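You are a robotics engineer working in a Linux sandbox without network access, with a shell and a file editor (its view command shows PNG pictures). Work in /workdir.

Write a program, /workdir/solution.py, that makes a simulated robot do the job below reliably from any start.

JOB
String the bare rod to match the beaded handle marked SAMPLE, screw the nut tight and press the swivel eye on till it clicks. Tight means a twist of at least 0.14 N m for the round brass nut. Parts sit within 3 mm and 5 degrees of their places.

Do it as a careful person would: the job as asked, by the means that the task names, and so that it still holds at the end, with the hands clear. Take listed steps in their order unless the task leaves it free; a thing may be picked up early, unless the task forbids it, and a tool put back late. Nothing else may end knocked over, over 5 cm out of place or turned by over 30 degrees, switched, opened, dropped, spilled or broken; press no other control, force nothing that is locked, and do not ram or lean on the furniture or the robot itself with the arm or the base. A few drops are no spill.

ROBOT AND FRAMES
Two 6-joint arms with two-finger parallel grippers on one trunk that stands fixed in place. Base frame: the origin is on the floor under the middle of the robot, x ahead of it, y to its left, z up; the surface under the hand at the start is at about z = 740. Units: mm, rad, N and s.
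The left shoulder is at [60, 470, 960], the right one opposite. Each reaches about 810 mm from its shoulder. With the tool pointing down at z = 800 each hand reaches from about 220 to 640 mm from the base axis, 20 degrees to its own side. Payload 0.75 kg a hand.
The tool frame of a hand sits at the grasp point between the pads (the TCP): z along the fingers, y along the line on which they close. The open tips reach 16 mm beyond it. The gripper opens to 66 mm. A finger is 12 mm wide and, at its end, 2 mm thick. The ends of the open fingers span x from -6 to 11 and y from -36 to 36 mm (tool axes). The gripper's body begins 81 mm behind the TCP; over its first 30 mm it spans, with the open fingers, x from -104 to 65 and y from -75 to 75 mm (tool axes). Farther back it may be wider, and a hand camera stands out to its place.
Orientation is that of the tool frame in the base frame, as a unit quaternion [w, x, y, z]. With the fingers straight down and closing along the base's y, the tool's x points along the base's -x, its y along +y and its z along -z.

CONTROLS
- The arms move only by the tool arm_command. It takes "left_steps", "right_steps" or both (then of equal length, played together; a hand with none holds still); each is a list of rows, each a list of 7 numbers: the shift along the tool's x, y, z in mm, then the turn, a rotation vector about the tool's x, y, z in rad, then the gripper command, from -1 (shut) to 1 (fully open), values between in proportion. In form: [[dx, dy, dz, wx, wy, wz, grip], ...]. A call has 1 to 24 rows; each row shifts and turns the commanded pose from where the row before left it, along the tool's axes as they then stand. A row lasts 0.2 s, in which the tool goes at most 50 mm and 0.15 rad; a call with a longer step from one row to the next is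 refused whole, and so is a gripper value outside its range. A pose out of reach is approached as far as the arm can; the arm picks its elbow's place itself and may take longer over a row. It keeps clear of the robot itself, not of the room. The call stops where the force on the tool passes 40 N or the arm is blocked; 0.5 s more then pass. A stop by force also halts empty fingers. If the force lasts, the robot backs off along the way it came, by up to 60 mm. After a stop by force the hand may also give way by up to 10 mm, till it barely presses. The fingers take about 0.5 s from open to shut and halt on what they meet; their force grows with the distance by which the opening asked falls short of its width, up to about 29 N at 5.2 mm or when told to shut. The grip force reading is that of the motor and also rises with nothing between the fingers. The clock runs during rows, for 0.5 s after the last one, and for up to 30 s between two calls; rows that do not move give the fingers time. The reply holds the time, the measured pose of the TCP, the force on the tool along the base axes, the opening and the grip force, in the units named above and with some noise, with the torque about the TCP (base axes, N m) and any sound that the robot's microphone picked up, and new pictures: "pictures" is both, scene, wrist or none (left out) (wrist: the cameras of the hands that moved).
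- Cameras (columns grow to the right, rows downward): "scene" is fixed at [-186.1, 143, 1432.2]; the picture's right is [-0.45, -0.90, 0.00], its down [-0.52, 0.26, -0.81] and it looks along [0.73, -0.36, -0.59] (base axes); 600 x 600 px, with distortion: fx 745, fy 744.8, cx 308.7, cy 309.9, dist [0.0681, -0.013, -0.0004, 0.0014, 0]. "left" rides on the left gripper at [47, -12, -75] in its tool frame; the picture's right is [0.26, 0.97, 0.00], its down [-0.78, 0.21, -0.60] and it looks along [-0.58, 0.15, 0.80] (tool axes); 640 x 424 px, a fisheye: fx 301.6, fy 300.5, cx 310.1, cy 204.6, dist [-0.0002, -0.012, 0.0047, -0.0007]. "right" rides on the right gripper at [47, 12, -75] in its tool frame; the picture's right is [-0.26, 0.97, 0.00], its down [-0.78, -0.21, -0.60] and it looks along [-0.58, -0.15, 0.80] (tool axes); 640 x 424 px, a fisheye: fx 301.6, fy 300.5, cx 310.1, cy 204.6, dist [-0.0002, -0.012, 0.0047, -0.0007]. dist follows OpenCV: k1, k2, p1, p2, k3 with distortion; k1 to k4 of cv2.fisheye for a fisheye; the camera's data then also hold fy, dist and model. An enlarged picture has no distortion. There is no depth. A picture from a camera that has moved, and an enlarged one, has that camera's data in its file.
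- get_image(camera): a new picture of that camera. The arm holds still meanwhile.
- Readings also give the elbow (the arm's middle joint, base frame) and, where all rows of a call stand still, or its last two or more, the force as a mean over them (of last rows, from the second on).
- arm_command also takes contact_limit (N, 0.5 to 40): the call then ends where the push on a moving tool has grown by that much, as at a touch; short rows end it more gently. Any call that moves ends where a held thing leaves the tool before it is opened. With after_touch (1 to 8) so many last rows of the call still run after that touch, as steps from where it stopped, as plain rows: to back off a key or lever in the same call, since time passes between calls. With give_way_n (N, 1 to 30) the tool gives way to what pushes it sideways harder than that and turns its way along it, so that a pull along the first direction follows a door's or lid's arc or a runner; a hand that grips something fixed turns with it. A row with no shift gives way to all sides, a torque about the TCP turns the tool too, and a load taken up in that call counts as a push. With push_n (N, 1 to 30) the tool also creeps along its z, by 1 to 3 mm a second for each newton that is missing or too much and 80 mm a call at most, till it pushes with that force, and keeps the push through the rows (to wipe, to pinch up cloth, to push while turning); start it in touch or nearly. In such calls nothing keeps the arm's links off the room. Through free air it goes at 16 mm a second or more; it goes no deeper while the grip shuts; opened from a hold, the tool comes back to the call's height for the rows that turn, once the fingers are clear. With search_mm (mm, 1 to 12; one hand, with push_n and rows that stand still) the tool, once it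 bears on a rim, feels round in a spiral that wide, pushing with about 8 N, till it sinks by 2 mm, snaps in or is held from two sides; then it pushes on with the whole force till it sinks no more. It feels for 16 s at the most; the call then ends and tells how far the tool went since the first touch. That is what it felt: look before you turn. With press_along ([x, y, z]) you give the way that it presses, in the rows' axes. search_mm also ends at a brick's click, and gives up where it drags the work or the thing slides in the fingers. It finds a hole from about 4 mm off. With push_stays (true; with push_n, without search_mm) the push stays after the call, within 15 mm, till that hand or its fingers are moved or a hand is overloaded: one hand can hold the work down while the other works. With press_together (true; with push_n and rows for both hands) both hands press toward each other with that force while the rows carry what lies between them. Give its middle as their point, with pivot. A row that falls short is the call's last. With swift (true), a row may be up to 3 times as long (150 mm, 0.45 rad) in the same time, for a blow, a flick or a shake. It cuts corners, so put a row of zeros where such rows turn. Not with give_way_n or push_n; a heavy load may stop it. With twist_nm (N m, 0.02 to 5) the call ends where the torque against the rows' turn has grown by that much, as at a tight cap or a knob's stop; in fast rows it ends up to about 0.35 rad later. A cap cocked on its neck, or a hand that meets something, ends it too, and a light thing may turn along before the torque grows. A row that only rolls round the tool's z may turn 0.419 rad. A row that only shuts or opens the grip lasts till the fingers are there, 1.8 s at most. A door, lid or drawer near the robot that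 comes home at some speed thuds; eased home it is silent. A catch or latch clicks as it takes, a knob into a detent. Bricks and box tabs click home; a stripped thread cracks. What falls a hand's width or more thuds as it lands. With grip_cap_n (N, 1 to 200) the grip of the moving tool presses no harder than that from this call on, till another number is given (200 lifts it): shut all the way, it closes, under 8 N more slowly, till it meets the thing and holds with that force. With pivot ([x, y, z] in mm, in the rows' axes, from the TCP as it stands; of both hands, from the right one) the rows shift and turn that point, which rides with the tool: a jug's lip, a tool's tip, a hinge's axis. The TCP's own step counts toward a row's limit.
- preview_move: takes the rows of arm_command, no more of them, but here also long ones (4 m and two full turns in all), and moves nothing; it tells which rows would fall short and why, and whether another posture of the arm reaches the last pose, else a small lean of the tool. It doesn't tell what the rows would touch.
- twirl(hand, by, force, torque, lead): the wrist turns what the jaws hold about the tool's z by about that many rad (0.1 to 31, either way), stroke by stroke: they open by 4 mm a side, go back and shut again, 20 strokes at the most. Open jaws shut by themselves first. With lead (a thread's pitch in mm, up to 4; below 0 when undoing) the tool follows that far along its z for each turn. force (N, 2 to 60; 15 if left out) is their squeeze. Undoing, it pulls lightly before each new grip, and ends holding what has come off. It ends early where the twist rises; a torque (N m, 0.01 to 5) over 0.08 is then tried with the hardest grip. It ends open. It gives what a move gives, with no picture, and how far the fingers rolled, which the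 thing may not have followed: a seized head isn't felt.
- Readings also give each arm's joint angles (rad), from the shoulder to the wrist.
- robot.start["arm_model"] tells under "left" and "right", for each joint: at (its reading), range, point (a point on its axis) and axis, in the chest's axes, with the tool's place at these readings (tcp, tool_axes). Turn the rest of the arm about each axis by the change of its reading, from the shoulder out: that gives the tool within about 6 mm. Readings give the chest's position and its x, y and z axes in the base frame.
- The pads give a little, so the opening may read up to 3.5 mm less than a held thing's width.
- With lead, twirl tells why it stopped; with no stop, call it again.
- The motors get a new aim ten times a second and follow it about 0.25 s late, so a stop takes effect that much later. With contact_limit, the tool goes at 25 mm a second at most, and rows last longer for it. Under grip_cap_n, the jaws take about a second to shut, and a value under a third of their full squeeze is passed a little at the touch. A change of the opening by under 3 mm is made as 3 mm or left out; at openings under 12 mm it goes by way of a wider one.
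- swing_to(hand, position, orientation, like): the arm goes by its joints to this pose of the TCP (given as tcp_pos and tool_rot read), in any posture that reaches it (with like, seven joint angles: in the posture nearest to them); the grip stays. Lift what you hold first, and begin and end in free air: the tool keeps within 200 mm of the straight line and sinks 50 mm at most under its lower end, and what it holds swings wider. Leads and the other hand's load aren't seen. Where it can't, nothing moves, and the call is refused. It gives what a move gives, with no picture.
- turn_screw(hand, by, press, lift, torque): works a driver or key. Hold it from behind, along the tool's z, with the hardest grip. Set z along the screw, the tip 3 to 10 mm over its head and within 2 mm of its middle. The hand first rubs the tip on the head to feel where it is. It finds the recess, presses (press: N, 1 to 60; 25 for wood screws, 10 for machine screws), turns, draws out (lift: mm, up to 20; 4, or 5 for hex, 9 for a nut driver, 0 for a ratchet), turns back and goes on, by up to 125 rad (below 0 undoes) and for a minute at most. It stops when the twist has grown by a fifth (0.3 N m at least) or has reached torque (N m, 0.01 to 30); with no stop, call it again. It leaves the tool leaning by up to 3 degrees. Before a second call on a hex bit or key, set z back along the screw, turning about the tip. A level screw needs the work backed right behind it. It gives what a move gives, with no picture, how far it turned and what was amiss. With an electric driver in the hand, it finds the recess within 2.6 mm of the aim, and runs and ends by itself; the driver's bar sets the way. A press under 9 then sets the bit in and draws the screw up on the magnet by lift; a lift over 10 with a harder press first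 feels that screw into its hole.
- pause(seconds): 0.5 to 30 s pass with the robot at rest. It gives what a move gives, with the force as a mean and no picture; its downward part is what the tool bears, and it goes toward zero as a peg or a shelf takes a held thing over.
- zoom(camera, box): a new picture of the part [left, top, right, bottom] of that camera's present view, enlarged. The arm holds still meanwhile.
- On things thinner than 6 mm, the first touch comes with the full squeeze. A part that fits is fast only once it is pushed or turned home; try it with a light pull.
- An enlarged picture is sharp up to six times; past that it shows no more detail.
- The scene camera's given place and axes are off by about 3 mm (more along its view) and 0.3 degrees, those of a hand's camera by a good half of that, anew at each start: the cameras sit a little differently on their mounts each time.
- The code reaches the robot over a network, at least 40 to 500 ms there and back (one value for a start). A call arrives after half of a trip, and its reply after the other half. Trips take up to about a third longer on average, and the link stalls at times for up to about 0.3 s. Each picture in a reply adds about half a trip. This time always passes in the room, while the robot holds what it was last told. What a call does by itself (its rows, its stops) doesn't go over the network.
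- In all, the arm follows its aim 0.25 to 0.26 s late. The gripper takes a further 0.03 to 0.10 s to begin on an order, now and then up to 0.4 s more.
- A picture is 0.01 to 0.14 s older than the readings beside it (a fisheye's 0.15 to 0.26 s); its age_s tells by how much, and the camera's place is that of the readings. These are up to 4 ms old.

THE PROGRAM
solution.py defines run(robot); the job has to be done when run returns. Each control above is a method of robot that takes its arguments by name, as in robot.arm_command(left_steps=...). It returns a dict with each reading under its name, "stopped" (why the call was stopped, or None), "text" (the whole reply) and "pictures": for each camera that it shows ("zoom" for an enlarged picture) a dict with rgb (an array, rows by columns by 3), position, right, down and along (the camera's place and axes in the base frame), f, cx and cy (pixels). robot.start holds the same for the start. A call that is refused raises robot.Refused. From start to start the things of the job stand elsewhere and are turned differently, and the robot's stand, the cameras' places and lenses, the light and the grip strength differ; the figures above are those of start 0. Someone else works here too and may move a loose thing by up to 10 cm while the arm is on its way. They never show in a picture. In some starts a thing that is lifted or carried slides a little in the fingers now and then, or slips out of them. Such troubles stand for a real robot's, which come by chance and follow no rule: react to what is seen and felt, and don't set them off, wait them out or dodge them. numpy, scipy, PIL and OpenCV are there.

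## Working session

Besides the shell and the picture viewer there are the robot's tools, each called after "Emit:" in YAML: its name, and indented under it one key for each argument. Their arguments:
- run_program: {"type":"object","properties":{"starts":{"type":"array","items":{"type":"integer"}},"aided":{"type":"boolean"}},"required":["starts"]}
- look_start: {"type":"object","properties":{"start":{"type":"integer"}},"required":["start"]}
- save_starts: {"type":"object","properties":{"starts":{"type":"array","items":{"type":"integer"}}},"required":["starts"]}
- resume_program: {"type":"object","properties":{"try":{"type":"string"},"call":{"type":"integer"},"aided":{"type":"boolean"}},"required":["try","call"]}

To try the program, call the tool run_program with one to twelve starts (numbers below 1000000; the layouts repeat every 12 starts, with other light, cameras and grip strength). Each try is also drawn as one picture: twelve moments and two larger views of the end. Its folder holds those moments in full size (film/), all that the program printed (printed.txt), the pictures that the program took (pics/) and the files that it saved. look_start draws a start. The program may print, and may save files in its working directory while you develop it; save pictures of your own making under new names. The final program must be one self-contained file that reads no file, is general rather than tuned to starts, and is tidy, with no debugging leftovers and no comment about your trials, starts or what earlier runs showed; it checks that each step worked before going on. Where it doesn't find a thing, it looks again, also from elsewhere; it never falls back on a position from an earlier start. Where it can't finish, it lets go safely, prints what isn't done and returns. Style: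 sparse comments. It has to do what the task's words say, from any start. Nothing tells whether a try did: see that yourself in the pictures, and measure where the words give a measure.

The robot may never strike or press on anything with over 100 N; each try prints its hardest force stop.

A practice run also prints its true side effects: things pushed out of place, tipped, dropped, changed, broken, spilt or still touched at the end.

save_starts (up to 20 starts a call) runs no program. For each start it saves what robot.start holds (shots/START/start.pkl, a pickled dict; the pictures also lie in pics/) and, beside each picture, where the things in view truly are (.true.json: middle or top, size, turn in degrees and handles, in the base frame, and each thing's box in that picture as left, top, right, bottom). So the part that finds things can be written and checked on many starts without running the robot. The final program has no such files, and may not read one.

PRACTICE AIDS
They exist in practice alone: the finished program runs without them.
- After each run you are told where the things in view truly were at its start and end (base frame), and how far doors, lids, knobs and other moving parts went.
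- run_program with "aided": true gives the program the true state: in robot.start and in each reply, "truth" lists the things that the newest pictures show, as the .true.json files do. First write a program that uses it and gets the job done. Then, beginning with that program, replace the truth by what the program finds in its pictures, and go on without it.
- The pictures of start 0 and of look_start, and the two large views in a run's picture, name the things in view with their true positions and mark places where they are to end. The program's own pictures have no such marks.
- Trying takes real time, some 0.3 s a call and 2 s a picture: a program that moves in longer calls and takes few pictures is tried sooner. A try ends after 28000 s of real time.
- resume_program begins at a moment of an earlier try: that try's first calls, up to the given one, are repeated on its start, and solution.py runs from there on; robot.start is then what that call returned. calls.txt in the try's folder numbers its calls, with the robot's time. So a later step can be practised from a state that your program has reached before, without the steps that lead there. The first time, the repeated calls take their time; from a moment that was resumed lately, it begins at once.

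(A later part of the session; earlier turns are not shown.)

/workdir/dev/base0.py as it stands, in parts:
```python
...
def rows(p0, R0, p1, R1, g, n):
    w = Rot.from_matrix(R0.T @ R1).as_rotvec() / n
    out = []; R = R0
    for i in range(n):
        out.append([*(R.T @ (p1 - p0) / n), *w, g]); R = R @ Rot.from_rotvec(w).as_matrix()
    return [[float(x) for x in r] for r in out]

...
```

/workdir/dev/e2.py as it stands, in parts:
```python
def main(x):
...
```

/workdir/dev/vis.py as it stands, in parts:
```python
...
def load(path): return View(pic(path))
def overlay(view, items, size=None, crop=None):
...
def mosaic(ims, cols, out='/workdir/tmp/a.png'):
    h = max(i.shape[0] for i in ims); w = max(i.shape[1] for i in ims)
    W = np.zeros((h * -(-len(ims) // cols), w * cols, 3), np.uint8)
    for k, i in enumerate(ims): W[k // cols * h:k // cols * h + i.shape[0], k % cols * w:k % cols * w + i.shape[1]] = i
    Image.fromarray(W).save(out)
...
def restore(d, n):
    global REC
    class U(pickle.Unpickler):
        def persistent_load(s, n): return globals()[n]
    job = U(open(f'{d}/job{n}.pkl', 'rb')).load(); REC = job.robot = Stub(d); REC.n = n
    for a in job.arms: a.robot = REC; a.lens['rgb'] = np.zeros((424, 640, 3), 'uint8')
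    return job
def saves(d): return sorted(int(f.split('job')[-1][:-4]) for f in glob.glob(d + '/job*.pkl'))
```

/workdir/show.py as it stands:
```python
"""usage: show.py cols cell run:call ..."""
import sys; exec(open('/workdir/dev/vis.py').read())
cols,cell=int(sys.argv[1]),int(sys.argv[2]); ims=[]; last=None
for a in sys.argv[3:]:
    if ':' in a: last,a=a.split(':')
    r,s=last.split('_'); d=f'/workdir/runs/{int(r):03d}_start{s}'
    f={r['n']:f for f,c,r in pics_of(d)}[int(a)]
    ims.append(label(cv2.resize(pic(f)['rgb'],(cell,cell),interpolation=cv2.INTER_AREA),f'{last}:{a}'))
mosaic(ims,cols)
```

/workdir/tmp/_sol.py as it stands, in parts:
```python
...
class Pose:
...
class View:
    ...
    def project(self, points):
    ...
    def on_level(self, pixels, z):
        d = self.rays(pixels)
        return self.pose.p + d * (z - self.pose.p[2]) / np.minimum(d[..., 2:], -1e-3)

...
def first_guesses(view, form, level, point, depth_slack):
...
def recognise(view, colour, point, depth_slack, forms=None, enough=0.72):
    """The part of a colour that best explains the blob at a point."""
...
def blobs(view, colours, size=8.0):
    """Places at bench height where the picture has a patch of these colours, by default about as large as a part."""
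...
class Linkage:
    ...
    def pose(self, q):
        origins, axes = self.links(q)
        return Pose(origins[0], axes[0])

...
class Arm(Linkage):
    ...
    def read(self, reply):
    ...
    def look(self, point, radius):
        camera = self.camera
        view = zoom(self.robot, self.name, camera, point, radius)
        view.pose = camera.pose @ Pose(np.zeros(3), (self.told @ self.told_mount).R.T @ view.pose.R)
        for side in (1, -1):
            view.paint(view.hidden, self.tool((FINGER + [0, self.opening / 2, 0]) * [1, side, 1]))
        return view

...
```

```bash
cd /workdir && for s in 0 1 4 11; do echo "== $s"; grep -E "stroke|press|pull|ring|spot.*(nut|eye)|snap" runs/024_start$s/trace.txt | sed 's/stopped in row \([0-9]*\).*measured one/S\1/; s/the torque grew by the amount asked.*one/S/' | cut -c1-130; done
```

```text
== 0
  spot 371 brass nut 0.78 0.85 [-0.43 -0.27  0.34] [0. 0. 1.]
  spot 373 brass nut 0.87 0.88 [-0.01  0.25 -0.2 ] [0.01 0.   1.  ]
  stroke 379 0.08 None 5.43 18.6 [-0.87  0.7   0.65] [-0.06  0.06  0.02]
  stroke 388 0.08 None 5.43 19.3 [-0.15 -0.06 -0.08] [-0.14  0.11  0.06]
  stroke 392 0.08 None 5.43 18.6 [-0.1   0.37 -1.02] [-0.06  0.09  0.04]
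  stroke 399 0.08 None 5.43 19.3 [0.53 0.01 0.89] [ 0.06 -0.12  0.04]
  stroke 404 0.08 None 5.43 18.6 [ 0.7   0.02 -0.91] [-0.16  0.3   0.01]
  stroke 410 0.08 None 5.43 19.3 [-1.1  -1.25 -0.2 ] [-0.12  0.14  0.01]
  stroke 415 0.08 None 5.43 18.6 [ 0.97  0.86 -1.83] [ 0.01 -0.1   0.07]
  stroke 420 0.08 S12 4.53 0.0 [-4.47  8.32  0.61] [-0.04 -0.04  0.03]
  stroke 426 0.08 S10 3.67 12.0 [-4.63  6.41 -1.7 ] [ 0.07 -0.26  0.03]
  stroke 435 0.08 S11 4.0 0.0 [-4.59  6.28  2.21] [-0.01 -0.07  0.01]
  stroke 445 0.08 S11 4.24 0.0 [-2.94  7.38  1.87] [-0.01 -0.08  0.04]
  stroke 452 0.08 S12 4.42 0.0 [-5.63  8.24 -1.32] [-0.01 -0.1   0.01]
  stroke 461 0.08 S11 3.99 0.5 [-3.96  7.23  1.42] [ 0.02 -0.16 -0.01]
  stroke 470 0.08 S6 1.82 0.0 [ 3.89 -7.06 -0.35] [-0.05  0.25 -0.01]
  stroke 480 0.08 S11 4.19 0.0 [-4.82  8.3  -1.61] [ 0.   -0.13  0.03]
  stroke 486 0.08 S5 1.89 0.0 [ 2.73 -6.78  0.15] [ 0.02 -0.25  0.04]
  spot 492 brass nut 0.7 0.8 [-0.38 -0.28 -4.62] [ 0.01 -0.    1.  ]
  stroke 497 0.08 S11 3.59 10.8 [-3.88  4.47 -1.6 ] [ 0.15 -0.16 -0.06]
  stroke 504 0.08 S11 4.2 0.0 [-4.19  7.9   0.7 ] [-0.06 -0.05  0.04]
  stroke 510 0.08 S11 4.16 0.0 [-4.64  8.06 -0.99] [ 0.01 -0.1   0.  ]
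  stroke 520 0.08 S10 3.79 0.0 [-5.6   7.73  0.  ] [-0.01  0.07 -0.03]
  stroke 527 0.08 S10 3.72 10.3 [-4.54  4.82 -0.72] [ 0.09 -0.2   0.03]
  stroke 535 0.08 S3 0.19 19.6 [0.43 0.05 0.18] [-0.07  0.02 -0.01]
  stroke 545 0.23 S13 0.44 18.4 [-0.1   1.51  0.66] [-0.04 -0.16  0.  ]
  stroke 550 0.2 S13 0.46 18.2 [-0.54  2.05  0.69] [-0.02 -0.24  0.  ]
  spot 611 brass eye 0.78 0.9 [ 0.43 -0.4   0.94] [-0.  0.  1.]
  spot 614 brass eye 0.9 0.93 [-1.46 -0.    1.13] [0. 0. 1.]
  spot 616 brass eye 0.89 0.93 [-0.01  0.27 -0.27] [ 0. -0.  1.]
  ring 620 4.6
  press 622 6 [8.7 4.3 7.1] [-0.01  0.43  9.11] 4.6
  press 623 9 [6.1 2.6 7.8] [-0.43  0.66  8.9 ] 4.6
  press 624 12 [2.5 0.6 6.1] [-1.73  0.2   6.84] 4.8
  press 625 15 [-2.  -1.2  7.7] [-2.27 -0.31  6.65] 4.8
  press 626 18 [ 6.2  1.7 15.1] [-1.97 -0.21  6.52] 4.8
  press 627 21 [ 2.7  1.4 15.9] [-1.81 -0.17  6.43] 4.8
  # 628 arm_command heard: snap
  press 628 24 [ 6.1  2.6 20.2] [-2.01 -0.7   5.52] 4.8
  pull 633 [-0.27 -1.35]
== 1
  spot 461 brass nut 0.87 0.89 [ 0.14 -0.32  0.69] [ 0. -0.  1.]
  spot 464 brass nut 0.83 0.87 [-0.67 -1.66 -0.02] [0.01 0.   1.  ]
  stroke 473 0.08 None 5.37 18.6 [ 1.81  2.14 -0.31] [-0.2   0.09  0.03]
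  stroke 478 0.08 None 5.36 18.6 [ 0.35 -1.29  1.82] [ 0.03 -0.02  0.02]
  stroke 487 0.08 None 5.36 18.8 [ 0.48 -0.53  4.48] [-0.1   0.15  0.02]
  stroke 491 0.08 S14 5.09 4.9 [-0.83  1.37 10.44] [ 0.12 -0.2  -0.02]
  stroke 501 0.08 None 5.36 18.6 [ 0.81 -0.83  5.76] [ 0.   -0.16 -0.03]
  stroke 510 0.08 None 5.36 18.6 [-0.47 -0.11  5.98] [ 0.06 -0.22  0.  ]
  stroke 514 0.08 None 5.36 19.4 [-0.29 -0.04  0.58] [0.03 0.1  0.01]
  stroke 523 0.08 S10 3.65 7.2 [ 0.61 -0.48  9.96] [-0.14  0.11 -0.05]
  stroke 533 0.08 S6 2.16 4.6 [-1.28  0.42  8.17] [ 0.24 -0.13 -0.01]
  spot 545 brass nut 0.8 0.81 [-0.23 -0.15 -5.67] [0.01 0.   1.  ]
  stroke 552 0.08 None 5.36 12.5 [-0.87  4.49 -1.62] [-0.01 -0.15  0.09]
  stroke 561 0.08 S14 5.15 0.0 [-4.27  7.82  2.27] [ 0.1  -0.17 -0.01]
  stroke 570 0.08 S6 2.06 0.0 [ 2.12 -2.52 11.34] [ 0.1  -0.05 -0.01]
  stroke 580 0.08 S14 5.24 8.1 [-0.85  6.48 -0.47] [-0.09  0.18  0.01]
  stroke 590 0.08 S6 2.04 5.2 [-1.34  1.36  7.22] [0.22 0.01 0.  ]
  stroke 600 0.08 S8 2.99 0.0 [-7.24  1.04 -1.5 ] [-0.24  0.09  0.  ]
  stroke 610 0.08 S6 2.08 0.0 [ 2.59 -1.97  9.03] [ 0.16 -0.08  0.06]
  stroke 617 0.08 S14 4.59 0.0 [-6.76  9.18 -2.9 ] [-0.14  0.02 -0.01]
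  stroke 627 0.08 S3 0.21 19.4 [-0.69 -0.4   1.4 ] [-0.08 -0.02 -0.03]
  stroke 637 0.23 S11 0.38 18.3 [ 0.27  1.89 -0.66] [-0.23  0.12  0.01]
  stroke 647 0.2 S10 0.34 18.0 [-0.41 -0.27  1.24] [-0.26  0.13 -0.03]
== 4
  spot 590 brass nut 0.8 0.87 [ 0.29 -0.07 -0.03] [0. 0. 1.]
  spot 592 brass nut 0.76 0.85 [-0.92  1.14  0.87] [0. 0. 1.]
  stroke 601 0.08 None 5.44 18.7 [ 0.76  0.48 -1.88] [-0.21  0.09  0.01]
  stroke 610 0.08 None 5.44 19.3 [ 0.21 -0.16  6.79] [-0.04  0.02 -0.01]
  stroke 617 0.08 None 5.44 18.5 [1.16 0.08 0.22] [ 0.18 -0.13 -0.04]
  spot 626 brass nut 0.74 0.83 [ 0.14 -0.38 -2.71] [0. 0. 1.]
  stroke 632 0.08 None 5.44 19.4 [ 0.02 -0.28  1.7 ] [ 0.19 -0.05  0.06]
  stroke 641 0.08 None 5.44 18.7 [ 1.04  0.75 -3.07] [-0.11  0.17  0.03]
  stroke 648 0.08 None 5.44 19.4 [-0.29  0.66  9.86] [ 0.11 -0.17  0.03]
  spot 662 brass nut 0.75 0.81 [-0.03  0.33 -2.53] [0. 0. 1.]
  spot 675 brass nut 0.77 0.81 [0.04 0.32 0.27] [0. 0. 1.]
  stroke 683 0.08 None 5.43 18.7 [-0.03 -0.33  0.94] [0.03 0.01 0.06]
  stroke 690 0.08 S6 1.69 19.4 [0.71 1.14 3.42] [-0.09 -0.06 -0.01]
  stroke 700 0.23 None 0.93 18.2 [-1.92 -0.7  -2.96] [ 0.23 -0.19  0.03]
== 11
  spot 407 brass nut 0.72 0.96 [ 0.3   0.32 -0.97] [-0.  0.  1.]
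  spot 409 brass nut 0.82 0.86 [-0.96 -0.7  -0.36] [0. 0. 1.]
  stroke 416 0.08 None 5.38 18.8 [-0.13 -0.25 -2.65] [ 0.07 -0.1   0.02]
  stroke 424 0.08 None 5.38 19.5 [ 0.26  0.64 -0.14] [-0.07  0.22  0.04]
  stroke 428 0.08 None 5.38 18.8 [-0.21  1.3  -0.65] [-0.04  0.03  0.01]
  stroke 435 0.08 None 5.38 19.5 [-0.98 -0.68 -0.43] [-0.08 -0.03  0.03]
  stroke 440 0.08 None 5.38 18.8 [ 0.77  0.47 -1.3 ] [-0.12  0.23  0.05]
  stroke 445 0.08 None 5.38 19.5 [-0.4  -0.86 -0.47] [ 0.11 -0.08  0.02]
  stroke 450 0.08 None 5.38 18.8 [ 0.84  0.06 -1.56] [-0.06  0.25  0.01]
  stroke 455 0.08 S5 1.29 19.0 [-1.42 -0.22  0.56] [-0.09  0.    0.01]
  stroke 463 0.23 S21 0.72 18.2 [-1.43  1.14 -0.81] [ 0.04 -0.14 -0.03]
  stroke 470 0.2 S4 0.09 18.2 [-0.67  0.4   0.91] [ 0.07 -0.11 -0.01]
  spot 501 brass eye 0.65 0.85 [ 0.68 -0.62  1.94] [0.01 0.01 1.  ]
  spot 505 brass eye 0.84 0.93 [-2.4  -0.99 -1.52] [ 0.01 -0.    1.  ]
  spot 507 brass eye 0.81 0.91 [0.07 0.41 0.22] [ 0.   -0.01  1.  ]
  ring 510 4.8
  press 512 6 [9.  5.5 7. ] [-1.09 -1.51  6.97] 4.8
  press 513 9 [6.6 3.1 8.8] [-1.24 -1.28  6.88] 4.8
  press 514 12 [ 8.7  3.9 12.5] [-1.41 -1.36  6.73] 4.8
  press 515 15 [ 7.1  3.5 14.9] [-1.48 -1.67  6.64] 4.8
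  press 516 18 [ 6.5  2.2 16.7] [-1.61 -1.78  6.53] 4.8
  press 517 21 [ 3.4  0.8 17.6] [-1.55 -2.21  6.35] 4.8
  press 518 24 [ 7.2  2.6 23.6] [-1.84 -2.41  6.25] 4.8
  # 519 arm_command heard: snap
  press 519 27 [ 1.7  0.8 22.2] [-1.94 -2.79  5.29] 4.8
  pull 525 [0.43 0.74]
```

```bash
cd /workdir && awk '/stroke 610/,/SETBACK 620/' runs/024_start4/trace.txt | cut -c1-100 | tr '\n' ';'; echo; awk '/spot 662/,/SETBACK 669/' runs/024_start4/trace.txt | cut -c1-100| tr '\n' ';'; echo; python3 - <<'EOF'
import pickle
L=pickle.load(open('/workdir/runs/024_start4/log.pkl','rb'))
for n in (620,656,669,708): r=L[n][3]; print(n,L[n][1],r['right_opening'],r['right_joint angles'])
EOF
grep -E "tip |load |mount" runs/024_start3/trace.txt | head -8 | cut -c1-200; grep -E "tip |load |mount" runs/024_start1/trace.txt | tail -4 | cut -c1-200;  grep -E "tip " runs/024_start0/trace.txt runs/024_start11/trace.txt | grep -E "tip (59|60|49|48)[0-9]" | cut -c1-150; grep -B14 "SETBACK 135" runs/024_start11/trace.txt | grep -v calib | cut -c1-170; grep -E "inspect (193|202|211)" runs/024_start1/trace.txt; python3 show.py 3 400 24_3:50 24_1:668 193 202 24_11:131 2>&1 | tail -1
```

```text
  stroke 610 0.08 None 5.44 19.3 [ 0.21 -0.16  6.79] [-0.04  0.02 -0.01];   settle [ 0.45  0.53 11.89];   settle [ 0.97  1.58 -4.99];   settle [-0.11  0.62  0.12];  stroke 617 0.08 None 5.44 18.5 [1.16 0.08 0.22] [ 0.18 -0.13 -0.04];SETBACK 620 the fingers missed the nut;
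  spot 662 brass nut 0.75 0.81 [-0.03  0.33 -2.53] [0. 0. 1.];   settle [-0.17  0.62 -3.04];   settle [-0.38 -0.33  1.43];   settle [-1.1  -1.21  1.6 ];   settle [ 0.6   0.51 -0.2 ];SETBACK 669 the fingers missed the nut;
620 arm_command 5.0 [0.766, 0.85, 0.0, 0.483, 0.063, 1.726, -2.698]
656 arm_command 22.3 [0.768, 0.888, 0.0, 0.478, 0.063, 1.735, -2.745]
669 arm_command 22.3 [0.768, 0.89, 0.0, 0.471, 0.063, 1.737, -2.749]
708 arm_command 22.5 [0.768, 0.888, 0.0, 0.48, 0.061, 1.726, -0.489]
  tip 33 0.79 [ 458.87 -169.91  972.65] [ 2.02 -0.66  1.9 ] [-0. -0.  1.]
  tip 35 0.68 [ 458.26 -170.28  971.35] [ 0.93 -1.07 -0.83] [0.   0.02 1.  ]
  load 47 0.93 22.4 [ 4.16 -0.22 13.2 ] [ 0.29 -0.22 -0.17] 0.96 [ 0.57  0.   -0.82]
  mount (np.float64(-0.5695747587354245), (np.float64(-1.187001474775915), 70))
  load 49 0.37 22.4 [ 4.09  0.24 13.06] [-0.07  0.46 -0.14] 0.23 [ 0.57  0.   -0.82]
  tip 49 0.04 [ 452.73 -162.52  973.02] [-4.51  6.87  0.88] [-0.  0.  1.]
SETBACK 50 the rod's tip is not seen
  mount (np.float64(-0.5691662119364517), (np.float64(-1.187001474775915), 70))
  mount (np.float64(0.46297752170956036), (np.float64(3.404508601956871), 7.0))
  load 688 0.91 15.1 [ 2.79 -0.27 10.64] [-0.03 -0.27 -0.11] 0.22 [ 0.87 -0.    0.49]
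  tip 688 0.18 [460.48 -68.04 972.76] [-1.57 -0.57  1.56] [ 0. -0.  1.]
SETBACK 689 the rod's tip is not seen
runs/024_start0/trace.txt:  tip 602 0.52 [ 468.29 -270.08  970.27] [ 1.22  1.32 -1.83] [ 0. -0.  1.]
runs/024_start0/trace.txt:  tip 604 0.54 [ 468.51 -270.05  970.53] [ 0.07  0.   -0.1 ] [ 0. -0.  1.]
runs/024_start11/trace.txt:  tip 492 0.56 [ 462.41 -267.62  970.3 ] [ 0.82  0.76 -2.53] [0.02 0.   1.  ]
runs/024_start11/trace.txt:  tip 494 0.5 [ 463.09 -267.75  971.12] [ 0.47 -0.21  0.33] [0.01 0.   1.  ]
  note 124 cream spacer [ 536. -266.  744.] 0.72; black bead [ 477. -320.  750.] 0.61;
  inspect 124 black bead 0.63 [ 477.39 -319.91  749.96] [ 1.76 -0.09  3.53] 39.76
  grasp right 1.53 43.6 [0.11 0.8  1.74 0.98 0.6  0.09] lean 0.54 0.0
  inspect 126 black bead 0.6 [ 477.27 -320.46  750.36] [-0.12 -0.54  0.4 ] 37.67
  grasp right 0.96 43.6 [0.09 0.82 1.7  0.94 0.68 0.14] lean 0.56 0.0
  inspect 129 black bead 0.67 [ 476.65 -320.66  751.43] [-0.62 -0.21  1.07] 37.15
   settle [-0.26 -1.   -0.12]
   settle [-0.08 -0.77  4.95]
   settle [ 0.36 -0.65  4.69]
   settle [ 0.72 -0.71  4.79]
  # 135 arm_command stopped in row 3 (right hand): the force on the tool passed its limit at 43 N (the readings are from after the stop); the commanded pose is now the me
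SETBACK 135 the right arm was stopped: stopped in row 3 (right hand): the force on the tool passed its limit at 43 N (the readings are from after the stop); the commanded
  inspect 193 red bead 0.26 [579.78  74.84 760.16] [-13.21   3.35   1.49] 84.63
  inspect 202 red bead 0.37 [587.38  71.76 761.38] [ 5.79 -9.22  3.14] 36.78
  inspect 211 red bead 0.31 [584.06  62.8  757.03] [  2.68 -19.76  -0.42] 91.01
KeyError: 50
```

```bash
cd /workdir && python3 show.py 3 400 24_3:49 24_1:688 193 202 24_11:129 24_8:286; grep -B12 "SETBACK 281" runs/024_start11/trace.txt | grep -v calib | cut -c1-150; grep -A1 "inspect 129" runs/024_start11/trace.txt | cut -c1-200;  grep -B7 "SETBACK 287" runs/024_start8/trace.txt | grep -v calib | cut -c1-170; grep -E "red bead" runs/024_start1/trace.txt | head -14 | sed 's/; [^r][^;]*//g' | cut -c1-140
```

```text
  mount (np.float64(-0.6648099736500683), (np.float64(0.45809889042333585), 70))
  load 272 0.87 25.8 [ 5.37  0.5  10.  ] [-0.45  0.27  0.06] 0.34 [-0.06 -0.01 -1.  ]
  tip 272 0.81 [ 462.05 -268.55  972.06] [0.31 0.46 0.95] [ 0. -0.  1.]
  load 274 0.85 25.8 [ 5.7   0.34 10.1 ] [ 0.33 -0.17  0.1 ] 0.3 [-0.06 -0.01 -1.  ]
  tip 274 0.78 [ 462.11 -268.75  971.89] [-0.07 -0.18  0.31] [ 0. -0.  1.]
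   settle [-0.34  1.24 -4.88]
   settle [-1.52  0.32 -0.36]
   settle [-0.45 -0.39  0.07]
  down 279 2 [ 1.43 -0.06  3.92] [9.3 4.4 2. ]
  down 280 8 [4.72 1.25 7.31] [ 0.2 -0.9 13.8]
SETBACK 281 the black bead did not go onto the rod
  inspect 129 black bead 0.67 [ 476.65 -320.66  751.43] [-0.62 -0.21  1.07] 37.15
   calib [ 1.56  0.72  0.29 -4.55  1.37 -1.53] [0.86 3.36 1.72] [ 476.66 -320.65  751.43] raised 133
== fetch black bead [ 634.5  -196.26  742.4 ] 0.71 call 283 t 594.3
  grasp right 8.12 43.6 [ 0.54  1.23  0.79 -0.43  0.75  0.06] lean 0.5 0.0
  grasp left
  note 287 black bead [ 636. -197.  749.] 0.67;
  inspect 287 black bead 0.68 [ 635.69 -197.    748.71] [ 1.18 -0.73  6.32] 27.27
  grasp right
SETBACK 287 there is no room to take the black bead
  note 9 yellow bead [494.  89. 751.] 0.82; red bead [589.  73. 760.] 0.63;
  note 10 red bead [594.  71. 758.] 0.85;
  note 15 yellow bead [495.  89. 751.] 0.87; red bead [592.  72. 759.] 0.86;
  note 21 red bead [589.  73. 761.] 0.87;
  note 22 yellow bead [494.  89. 751.] 0.87; red bead [593.  71. 759.] 0.84;
== fetch red bead [592.99  71.49 758.67] 0.84 call 187 t 372.3
  inspect 193 red bead 0.26 [579.78  74.84 760.16] [-13.21   3.35   1.49] 84.63
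SETBACK 193 the red bead is not where it was
  note 198 black bead [558. -67. 749.] 0.85; red bead [582.  81. 758.] 0.80;
== fetch red bead [581.59  80.98 758.24] 0.8 call 198 t 400.0
  note 202 red bead [587.  72. 761.] 0.37;
  inspect 202 red bead 0.37 [587.38  71.76 761.38] [ 5.79 -9.22  3.14] 36.78
SETBACK 202 the red bead is not where it was
  note 207 yellow bead [479.  97. 754.] 0.86; red bead [581.  83. 757.] 0.85;Traceback (most recent call last):
  File "/workdir/show.py", line 7, in <module>
    f={r['n']:f for f,c,r in pics_of(d)}[int(a)]
      ~~~~~~~~~~~~~~~~~~~~~~~~~~~~~~~~~~^^^^^^^^
KeyError: 286
```

View /workdir/tmp/a.png

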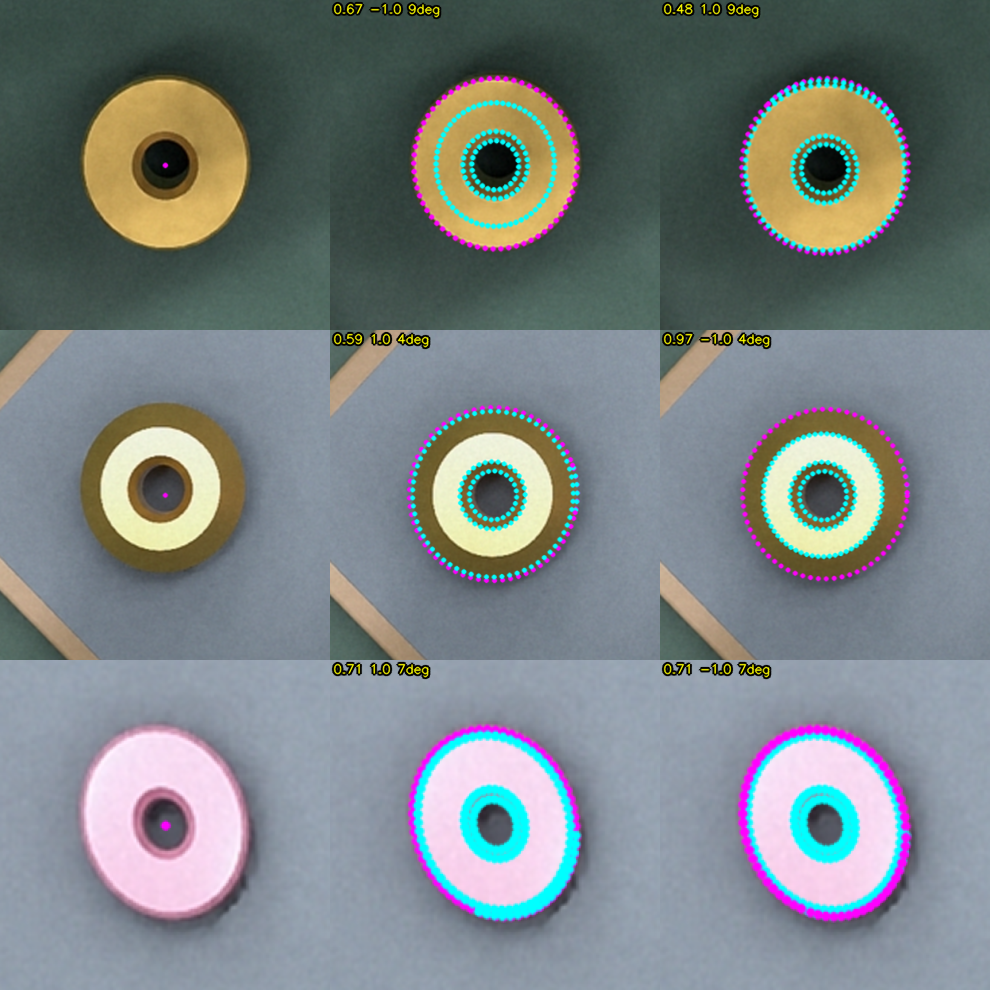

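```bash
cd /workdir && python3 show.py 4 360 24_3:49 24_1:688 193 202 24_11:129 274 24_8:287 24_0:604
```

```text
(no output)
```

View /workdir/tmp/a.png

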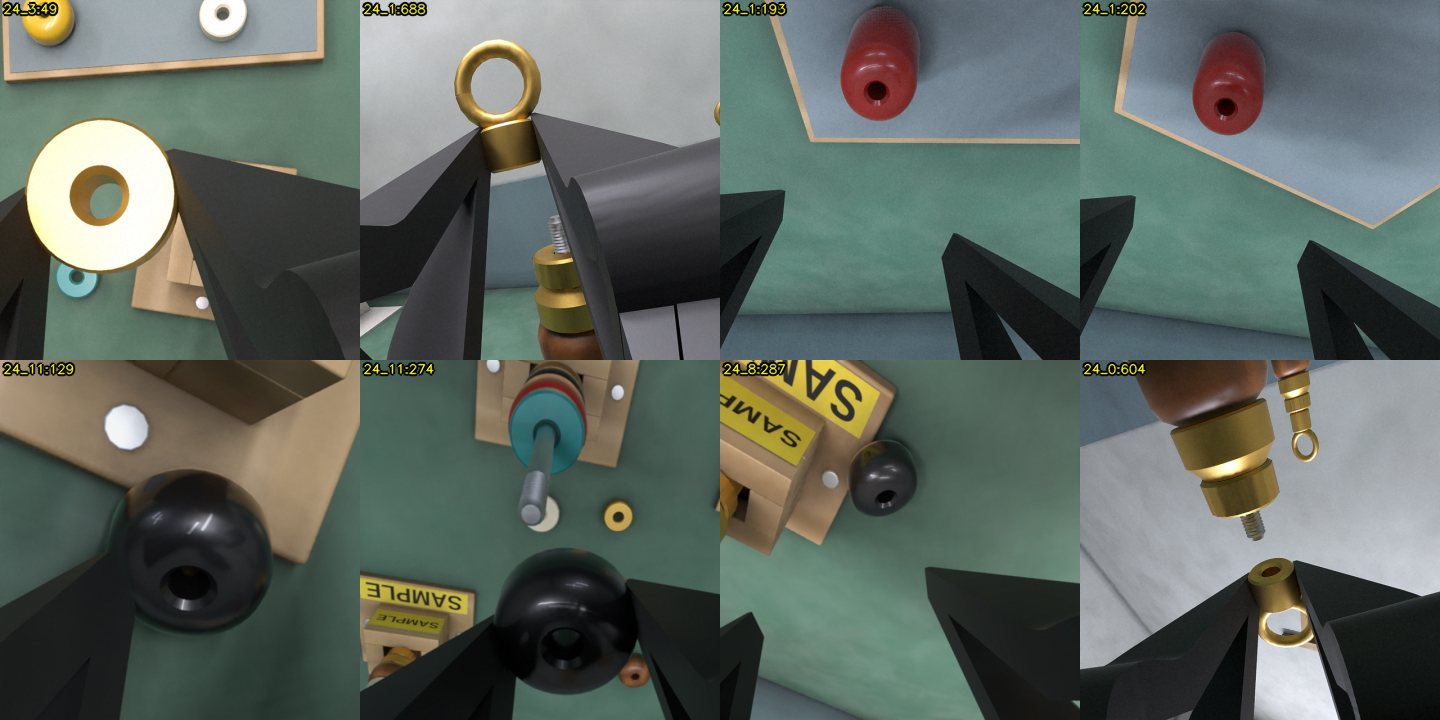

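```bash
cd /workdir && cat > tmp/t23.py <<'EOF'
exec(open('dev/vis.py').read())
L=pickle.load(open('runs/024_start11/log.pkl','rb'))
for n in list(range(130,138))+list(range(275,281)):
    r=L[n][3]; rows=np.array(L[n][2].get('right_steps',[[0]*7]))
    print(n,len(rows),rows[:,:3].sum(0),rows[:,3:6].sum(0)*1e3,r.get('right_tcp_pos'),r.get('right_wrist_force'),r.get('right_moment'))
for n in saves('runs/024_start11')[:8]: print(n,(restore('runs/024_start11',n).main.drag*1e3).round().tolist())
for s in (0,1,4):
    d=f'runs/024_start{s}'
    for n in saves(d)[4::5]: print(s,n,(restore(d,n).main.drag*1e3).round().tolist())
EOF
python3 tmp/t23.py
```

```text
130 5 [ -2.35 -16.1   15.9 ] [15.54  7.23 12.36] [487.6, -337.0, 771.4] [1.5, 0.5, 3.0] [0.08, 0.14, 0.12]
131 2 [-2.75  3.68  4.04] [ -8.05  -4.18 -10.54] [486.8, -337.0, 767.4] [-11.9, -2.0, 9.5] [-0.25, 0.14, -0.06]
132 3 [-1.47 -1.31  3.92] [-1.79 -1.24 -1.89] [487.9, -337.0, 767.3] [-12.9, -6.4, 20.1] [-0.18, 0.7, 0.19]
133 3 [-0.3  -0.94  2.29] [ 1.84 -2.25 -3.28] [488.3, -336.9, 767.0] [-18.3, -6.4, 24.8] [-0.2, 0.91, 0.22]
134 3 [-0.34 -1.02  2.12] [ 2.56 -2.58 -4.79] [488.7, -337.0, 767.1] [-18.4, -8.8, 29.0] [-0.31, 1.05, 0.19]
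135 3 [-0.16 -1.14  2.15] [ 3.35 -2.54 -5.9 ] [488.9, -336.8, 767.9] [2.0, 0.3, 0.6] [0.02, 0.06, 0.08]
136 1 [0 0 0] [0. 0. 0.] [489.1, -337.2, 767.6] [0.4, -0.9, 0.5] [0.14, 0.14, 0.1]
137 8 [ 19.9   27.96 -39.28] [-14.51  -3.09 -24.87] [490.7, -331.9, 811.3] [8.7, 0.9, -5.2] [-0.08, -0.15, -0.12]
275 4 [15.02 -2.1   2.34] [  0.88   1.15 -21.94] [467.5, -266.7, 1000.6] [10.2, 4.8, 2.2] [-0.13, 0.23, 0.0]
276 3 [ 0.92 -0.11 22.25] [-6.35 40.61 29.55] [467.8, -266.0, 991.4] [1.1, -0.1, 3.6] [-0.11, 0.14, 0.05]
277 3 [ -1.68   0.34 -20.99] [ -1.01 -43.51  -0.68] [466.6, -267.0, 996.0] [1.3, -0.4, -5.0] [0.08, -0.15, -0.01]
278 2 [-0.85 -1.07 -0.17] [ 5.31 -4.2  -1.31] [467.6, -267.7, 996.4] [4.1, 1.3, -2.3] [-0.01, 0.22, 0.0]
279 4 [ 2.61 -0.32  7.7 ] [0.68 7.44 0.54] [469.3, -267.5, 995.4] [9.3, 4.4, 2.0] [-0.09, 0.18, -0.04]
280 6 [ 1.68  0.27 22.37] [ 1.23 35.62 -0.17] [472.4, -266.5, 992.9] [0.2, -0.9, 13.8] [-0.11, 0.04, -0.01]
64 [[-0.0, -32.0, -13.0, -6.0, -2.0, 1.0], [3.0, -4.0, -2.0, 1.0, -2.0, 8.0]]
94 [[-1.0, -31.0, -20.0, -3.0, -1.0, -0.0], [2.0, -3.0, -3.0, -2.0, 4.0, 6.0]]
120 [[1.0, -32.0, -17.0, -7.0, -5.0, -1.0], [4.0, -2.0, -0.0, -3.0, 4.0, 7.0]]
135 [[0.0, -32.0, -17.0, -7.0, -23.0, -19.0], [12.0, 18.0, -2.0, 5.0, 5.0, 7.0]]
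171 [[1.0, -33.0, -16.0, -1.0, -5.0, -7.0], [3.0, -6.0, -2.0, 1.0, 1.0, 2.0]]
198 [[0.0, -29.0, -19.0, -1.0, -3.0, 0.0], [4.0, 1.0, -4.0, 1.0, 0.0, 3.0]]
223 [[1.0, -29.0, -19.0, 2.0, -5.0, -0.0], [1.0, 0.0, -4.0, -1.0, -0.0, 3.0]]
253 [[2.0, -27.0, -23.0, -3.0, -5.0, -0.0], [6.0, 1.0, -6.0, 1.0, -0.0, 6.0]]
0 152 [[-3.0, -23.0, -27.0, -0.0, -7.0, -6.0], [-1.0, -1.0, -5.0, 3.0, 5.0, 1.0]]
0 286 [[-1.0, -33.0, -14.0, -2.0, -6.0, 0.0], [4.0, -3.0, -4.0, 0.0, 1.0, 4.0]]
0 552 [[-2.0, -32.0, -10.0, -1.0, -3.0, -1.0], [3.0, -6.0, -4.0, 5.0, 3.0, 4.0]]
1 187 [[1.0, -38.0, -10.0, -3.0, -6.0, 0.0], [2.0, -9.0, 3.0, 2.0, 0.0, 6.0]]
1 315 [[-2.0, -42.0, -10.0, -5.0, -9.0, -4.0], [2.0, -9.0, 13.0, -0.0, 4.0, 4.0]]
1 461 [[-3.0, -43.0, 2.0, -5.0, -13.0, -1.0], [3.0, -16.0, 17.0, 4.0, -7.0, 3.0]]
1 674 [[-1.0, -36.0, -11.0, -6.0, -2.0, -3.0], [4.0, -8.0, -0.0, -0.0, 1.0, 1.0]]
1 689 [[-1.0, -36.0, -11.0, -6.0, -2.0, -3.0], [4.0, -8.0, -0.0, -0.0, 1.0, 1.0]]
4 234 [[0.0, -38.0, -3.0, 3.0, -8.0, -8.0], [4.0, -13.0, 8.0, 5.0, -1.0, -0.0]]
4 475 [[-0.0, -42.0, -0.0, -2.0, -11.0, -7.0], [5.0, -13.0, 13.0, 1.0, -5.0, 6.0]]
4 620 [[6.0, -45.0, 21.0, -3.0, -16.0, -7.0], [8.0, -29.0, 26.0, -4.0, -14.0, 3.0]]
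```

```bash
cd /workdir && cat > tmp/t24.py <<'EOF'
exec(open('dev/vis.py').read())
d='runs/024_start1'; ims=[]
for n in (193,202,211):
    job=restore(d,n); arm=job.helper
    v=arm.look(job.lost,70)
    print(n,arm.offset,arm.shoulder-arm.motors.shoulder,arm.mount.p)
    for pt in blobs(v,['red']):
        p=recognise(v,'red',pt,12); print(pt,p.score,p.pose.p,p.pose.z)
        m=v.on_level(v.project(pt),759)
        ims+=[overlay(v,[(p.shape,Pose(m))],300,30),overlay(v,[(p.shape,first_guesses(v,'long',0,m,12)[0])],300,30)]
mosaic(ims,6)
EOF
python3 tmp/t24.py; grep -E "stand " -A1 runs/024_start1/trace.txt | cut -c1-150
```

```text
193 [ 0.   -0.    0.    0.    0.02  0.01] [-0.84  1.23  0.32] [ 46.69 -13.67 -73.68]
[579.41  73.2  750.  ] 0.25551414014809565 [579.78  74.84 760.16] [0.79 0.6  0.09]
[597.09  63.54 750.  ] 0.23444259899185146 [594.63  65.81 750.  ] [-0.45  0.04  0.89]
202 [ 0.   -0.    0.    0.    0.02  0.01] [-0.84  1.23  0.32] [ 46.69 -13.67 -73.68]
[581.07  72.69 750.  ] 0.24294411627498716 [576.74  74.65 768.26] [ 0.9  -0.3   0.31]
[596.44  73.47 750.  ] 0.37353761082250614 [587.38  71.76 761.38] [-0.57  0.19  0.8 ]
211 [ 0.   -0.    0.    0.    0.02  0.01] [-0.84  1.23  0.32] [ 46.69 -13.67 -73.68]
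[589.81  58.65 750.  ] 0.3122039003679292 [584.06  62.8  757.03] [ 0.94  0.35 -0.02]
  stand 28 0.89 [6.3  2.61 0.7 ] [ 0.02 -0.01 -0.02]
   calib [ 0.38  0.02 -0.02 -0.25  1.39 -0.32] [0.07 0.92 0.82] [463.26 -67.01 739.44]
  stand 30 0.75 [ 1.03 -2.4  -0.04] [ 0.    0.   -0.02]
   calib [ 0.62 -0.03 -0.03 -0.3   1.51 -0.41] [0.54 1.24 0.77] [ 647.79 -150.94  739.4 ]
--
  stand 191 0.78 [ 5.96 -7.19  0.28] [-0.01 -0.    0.02]
   calib [ 0.05 -0.23  0.02  0.21  1.52  0.57] [-0.84  1.23  0.32] [462.75 -66.41 739.43]
```

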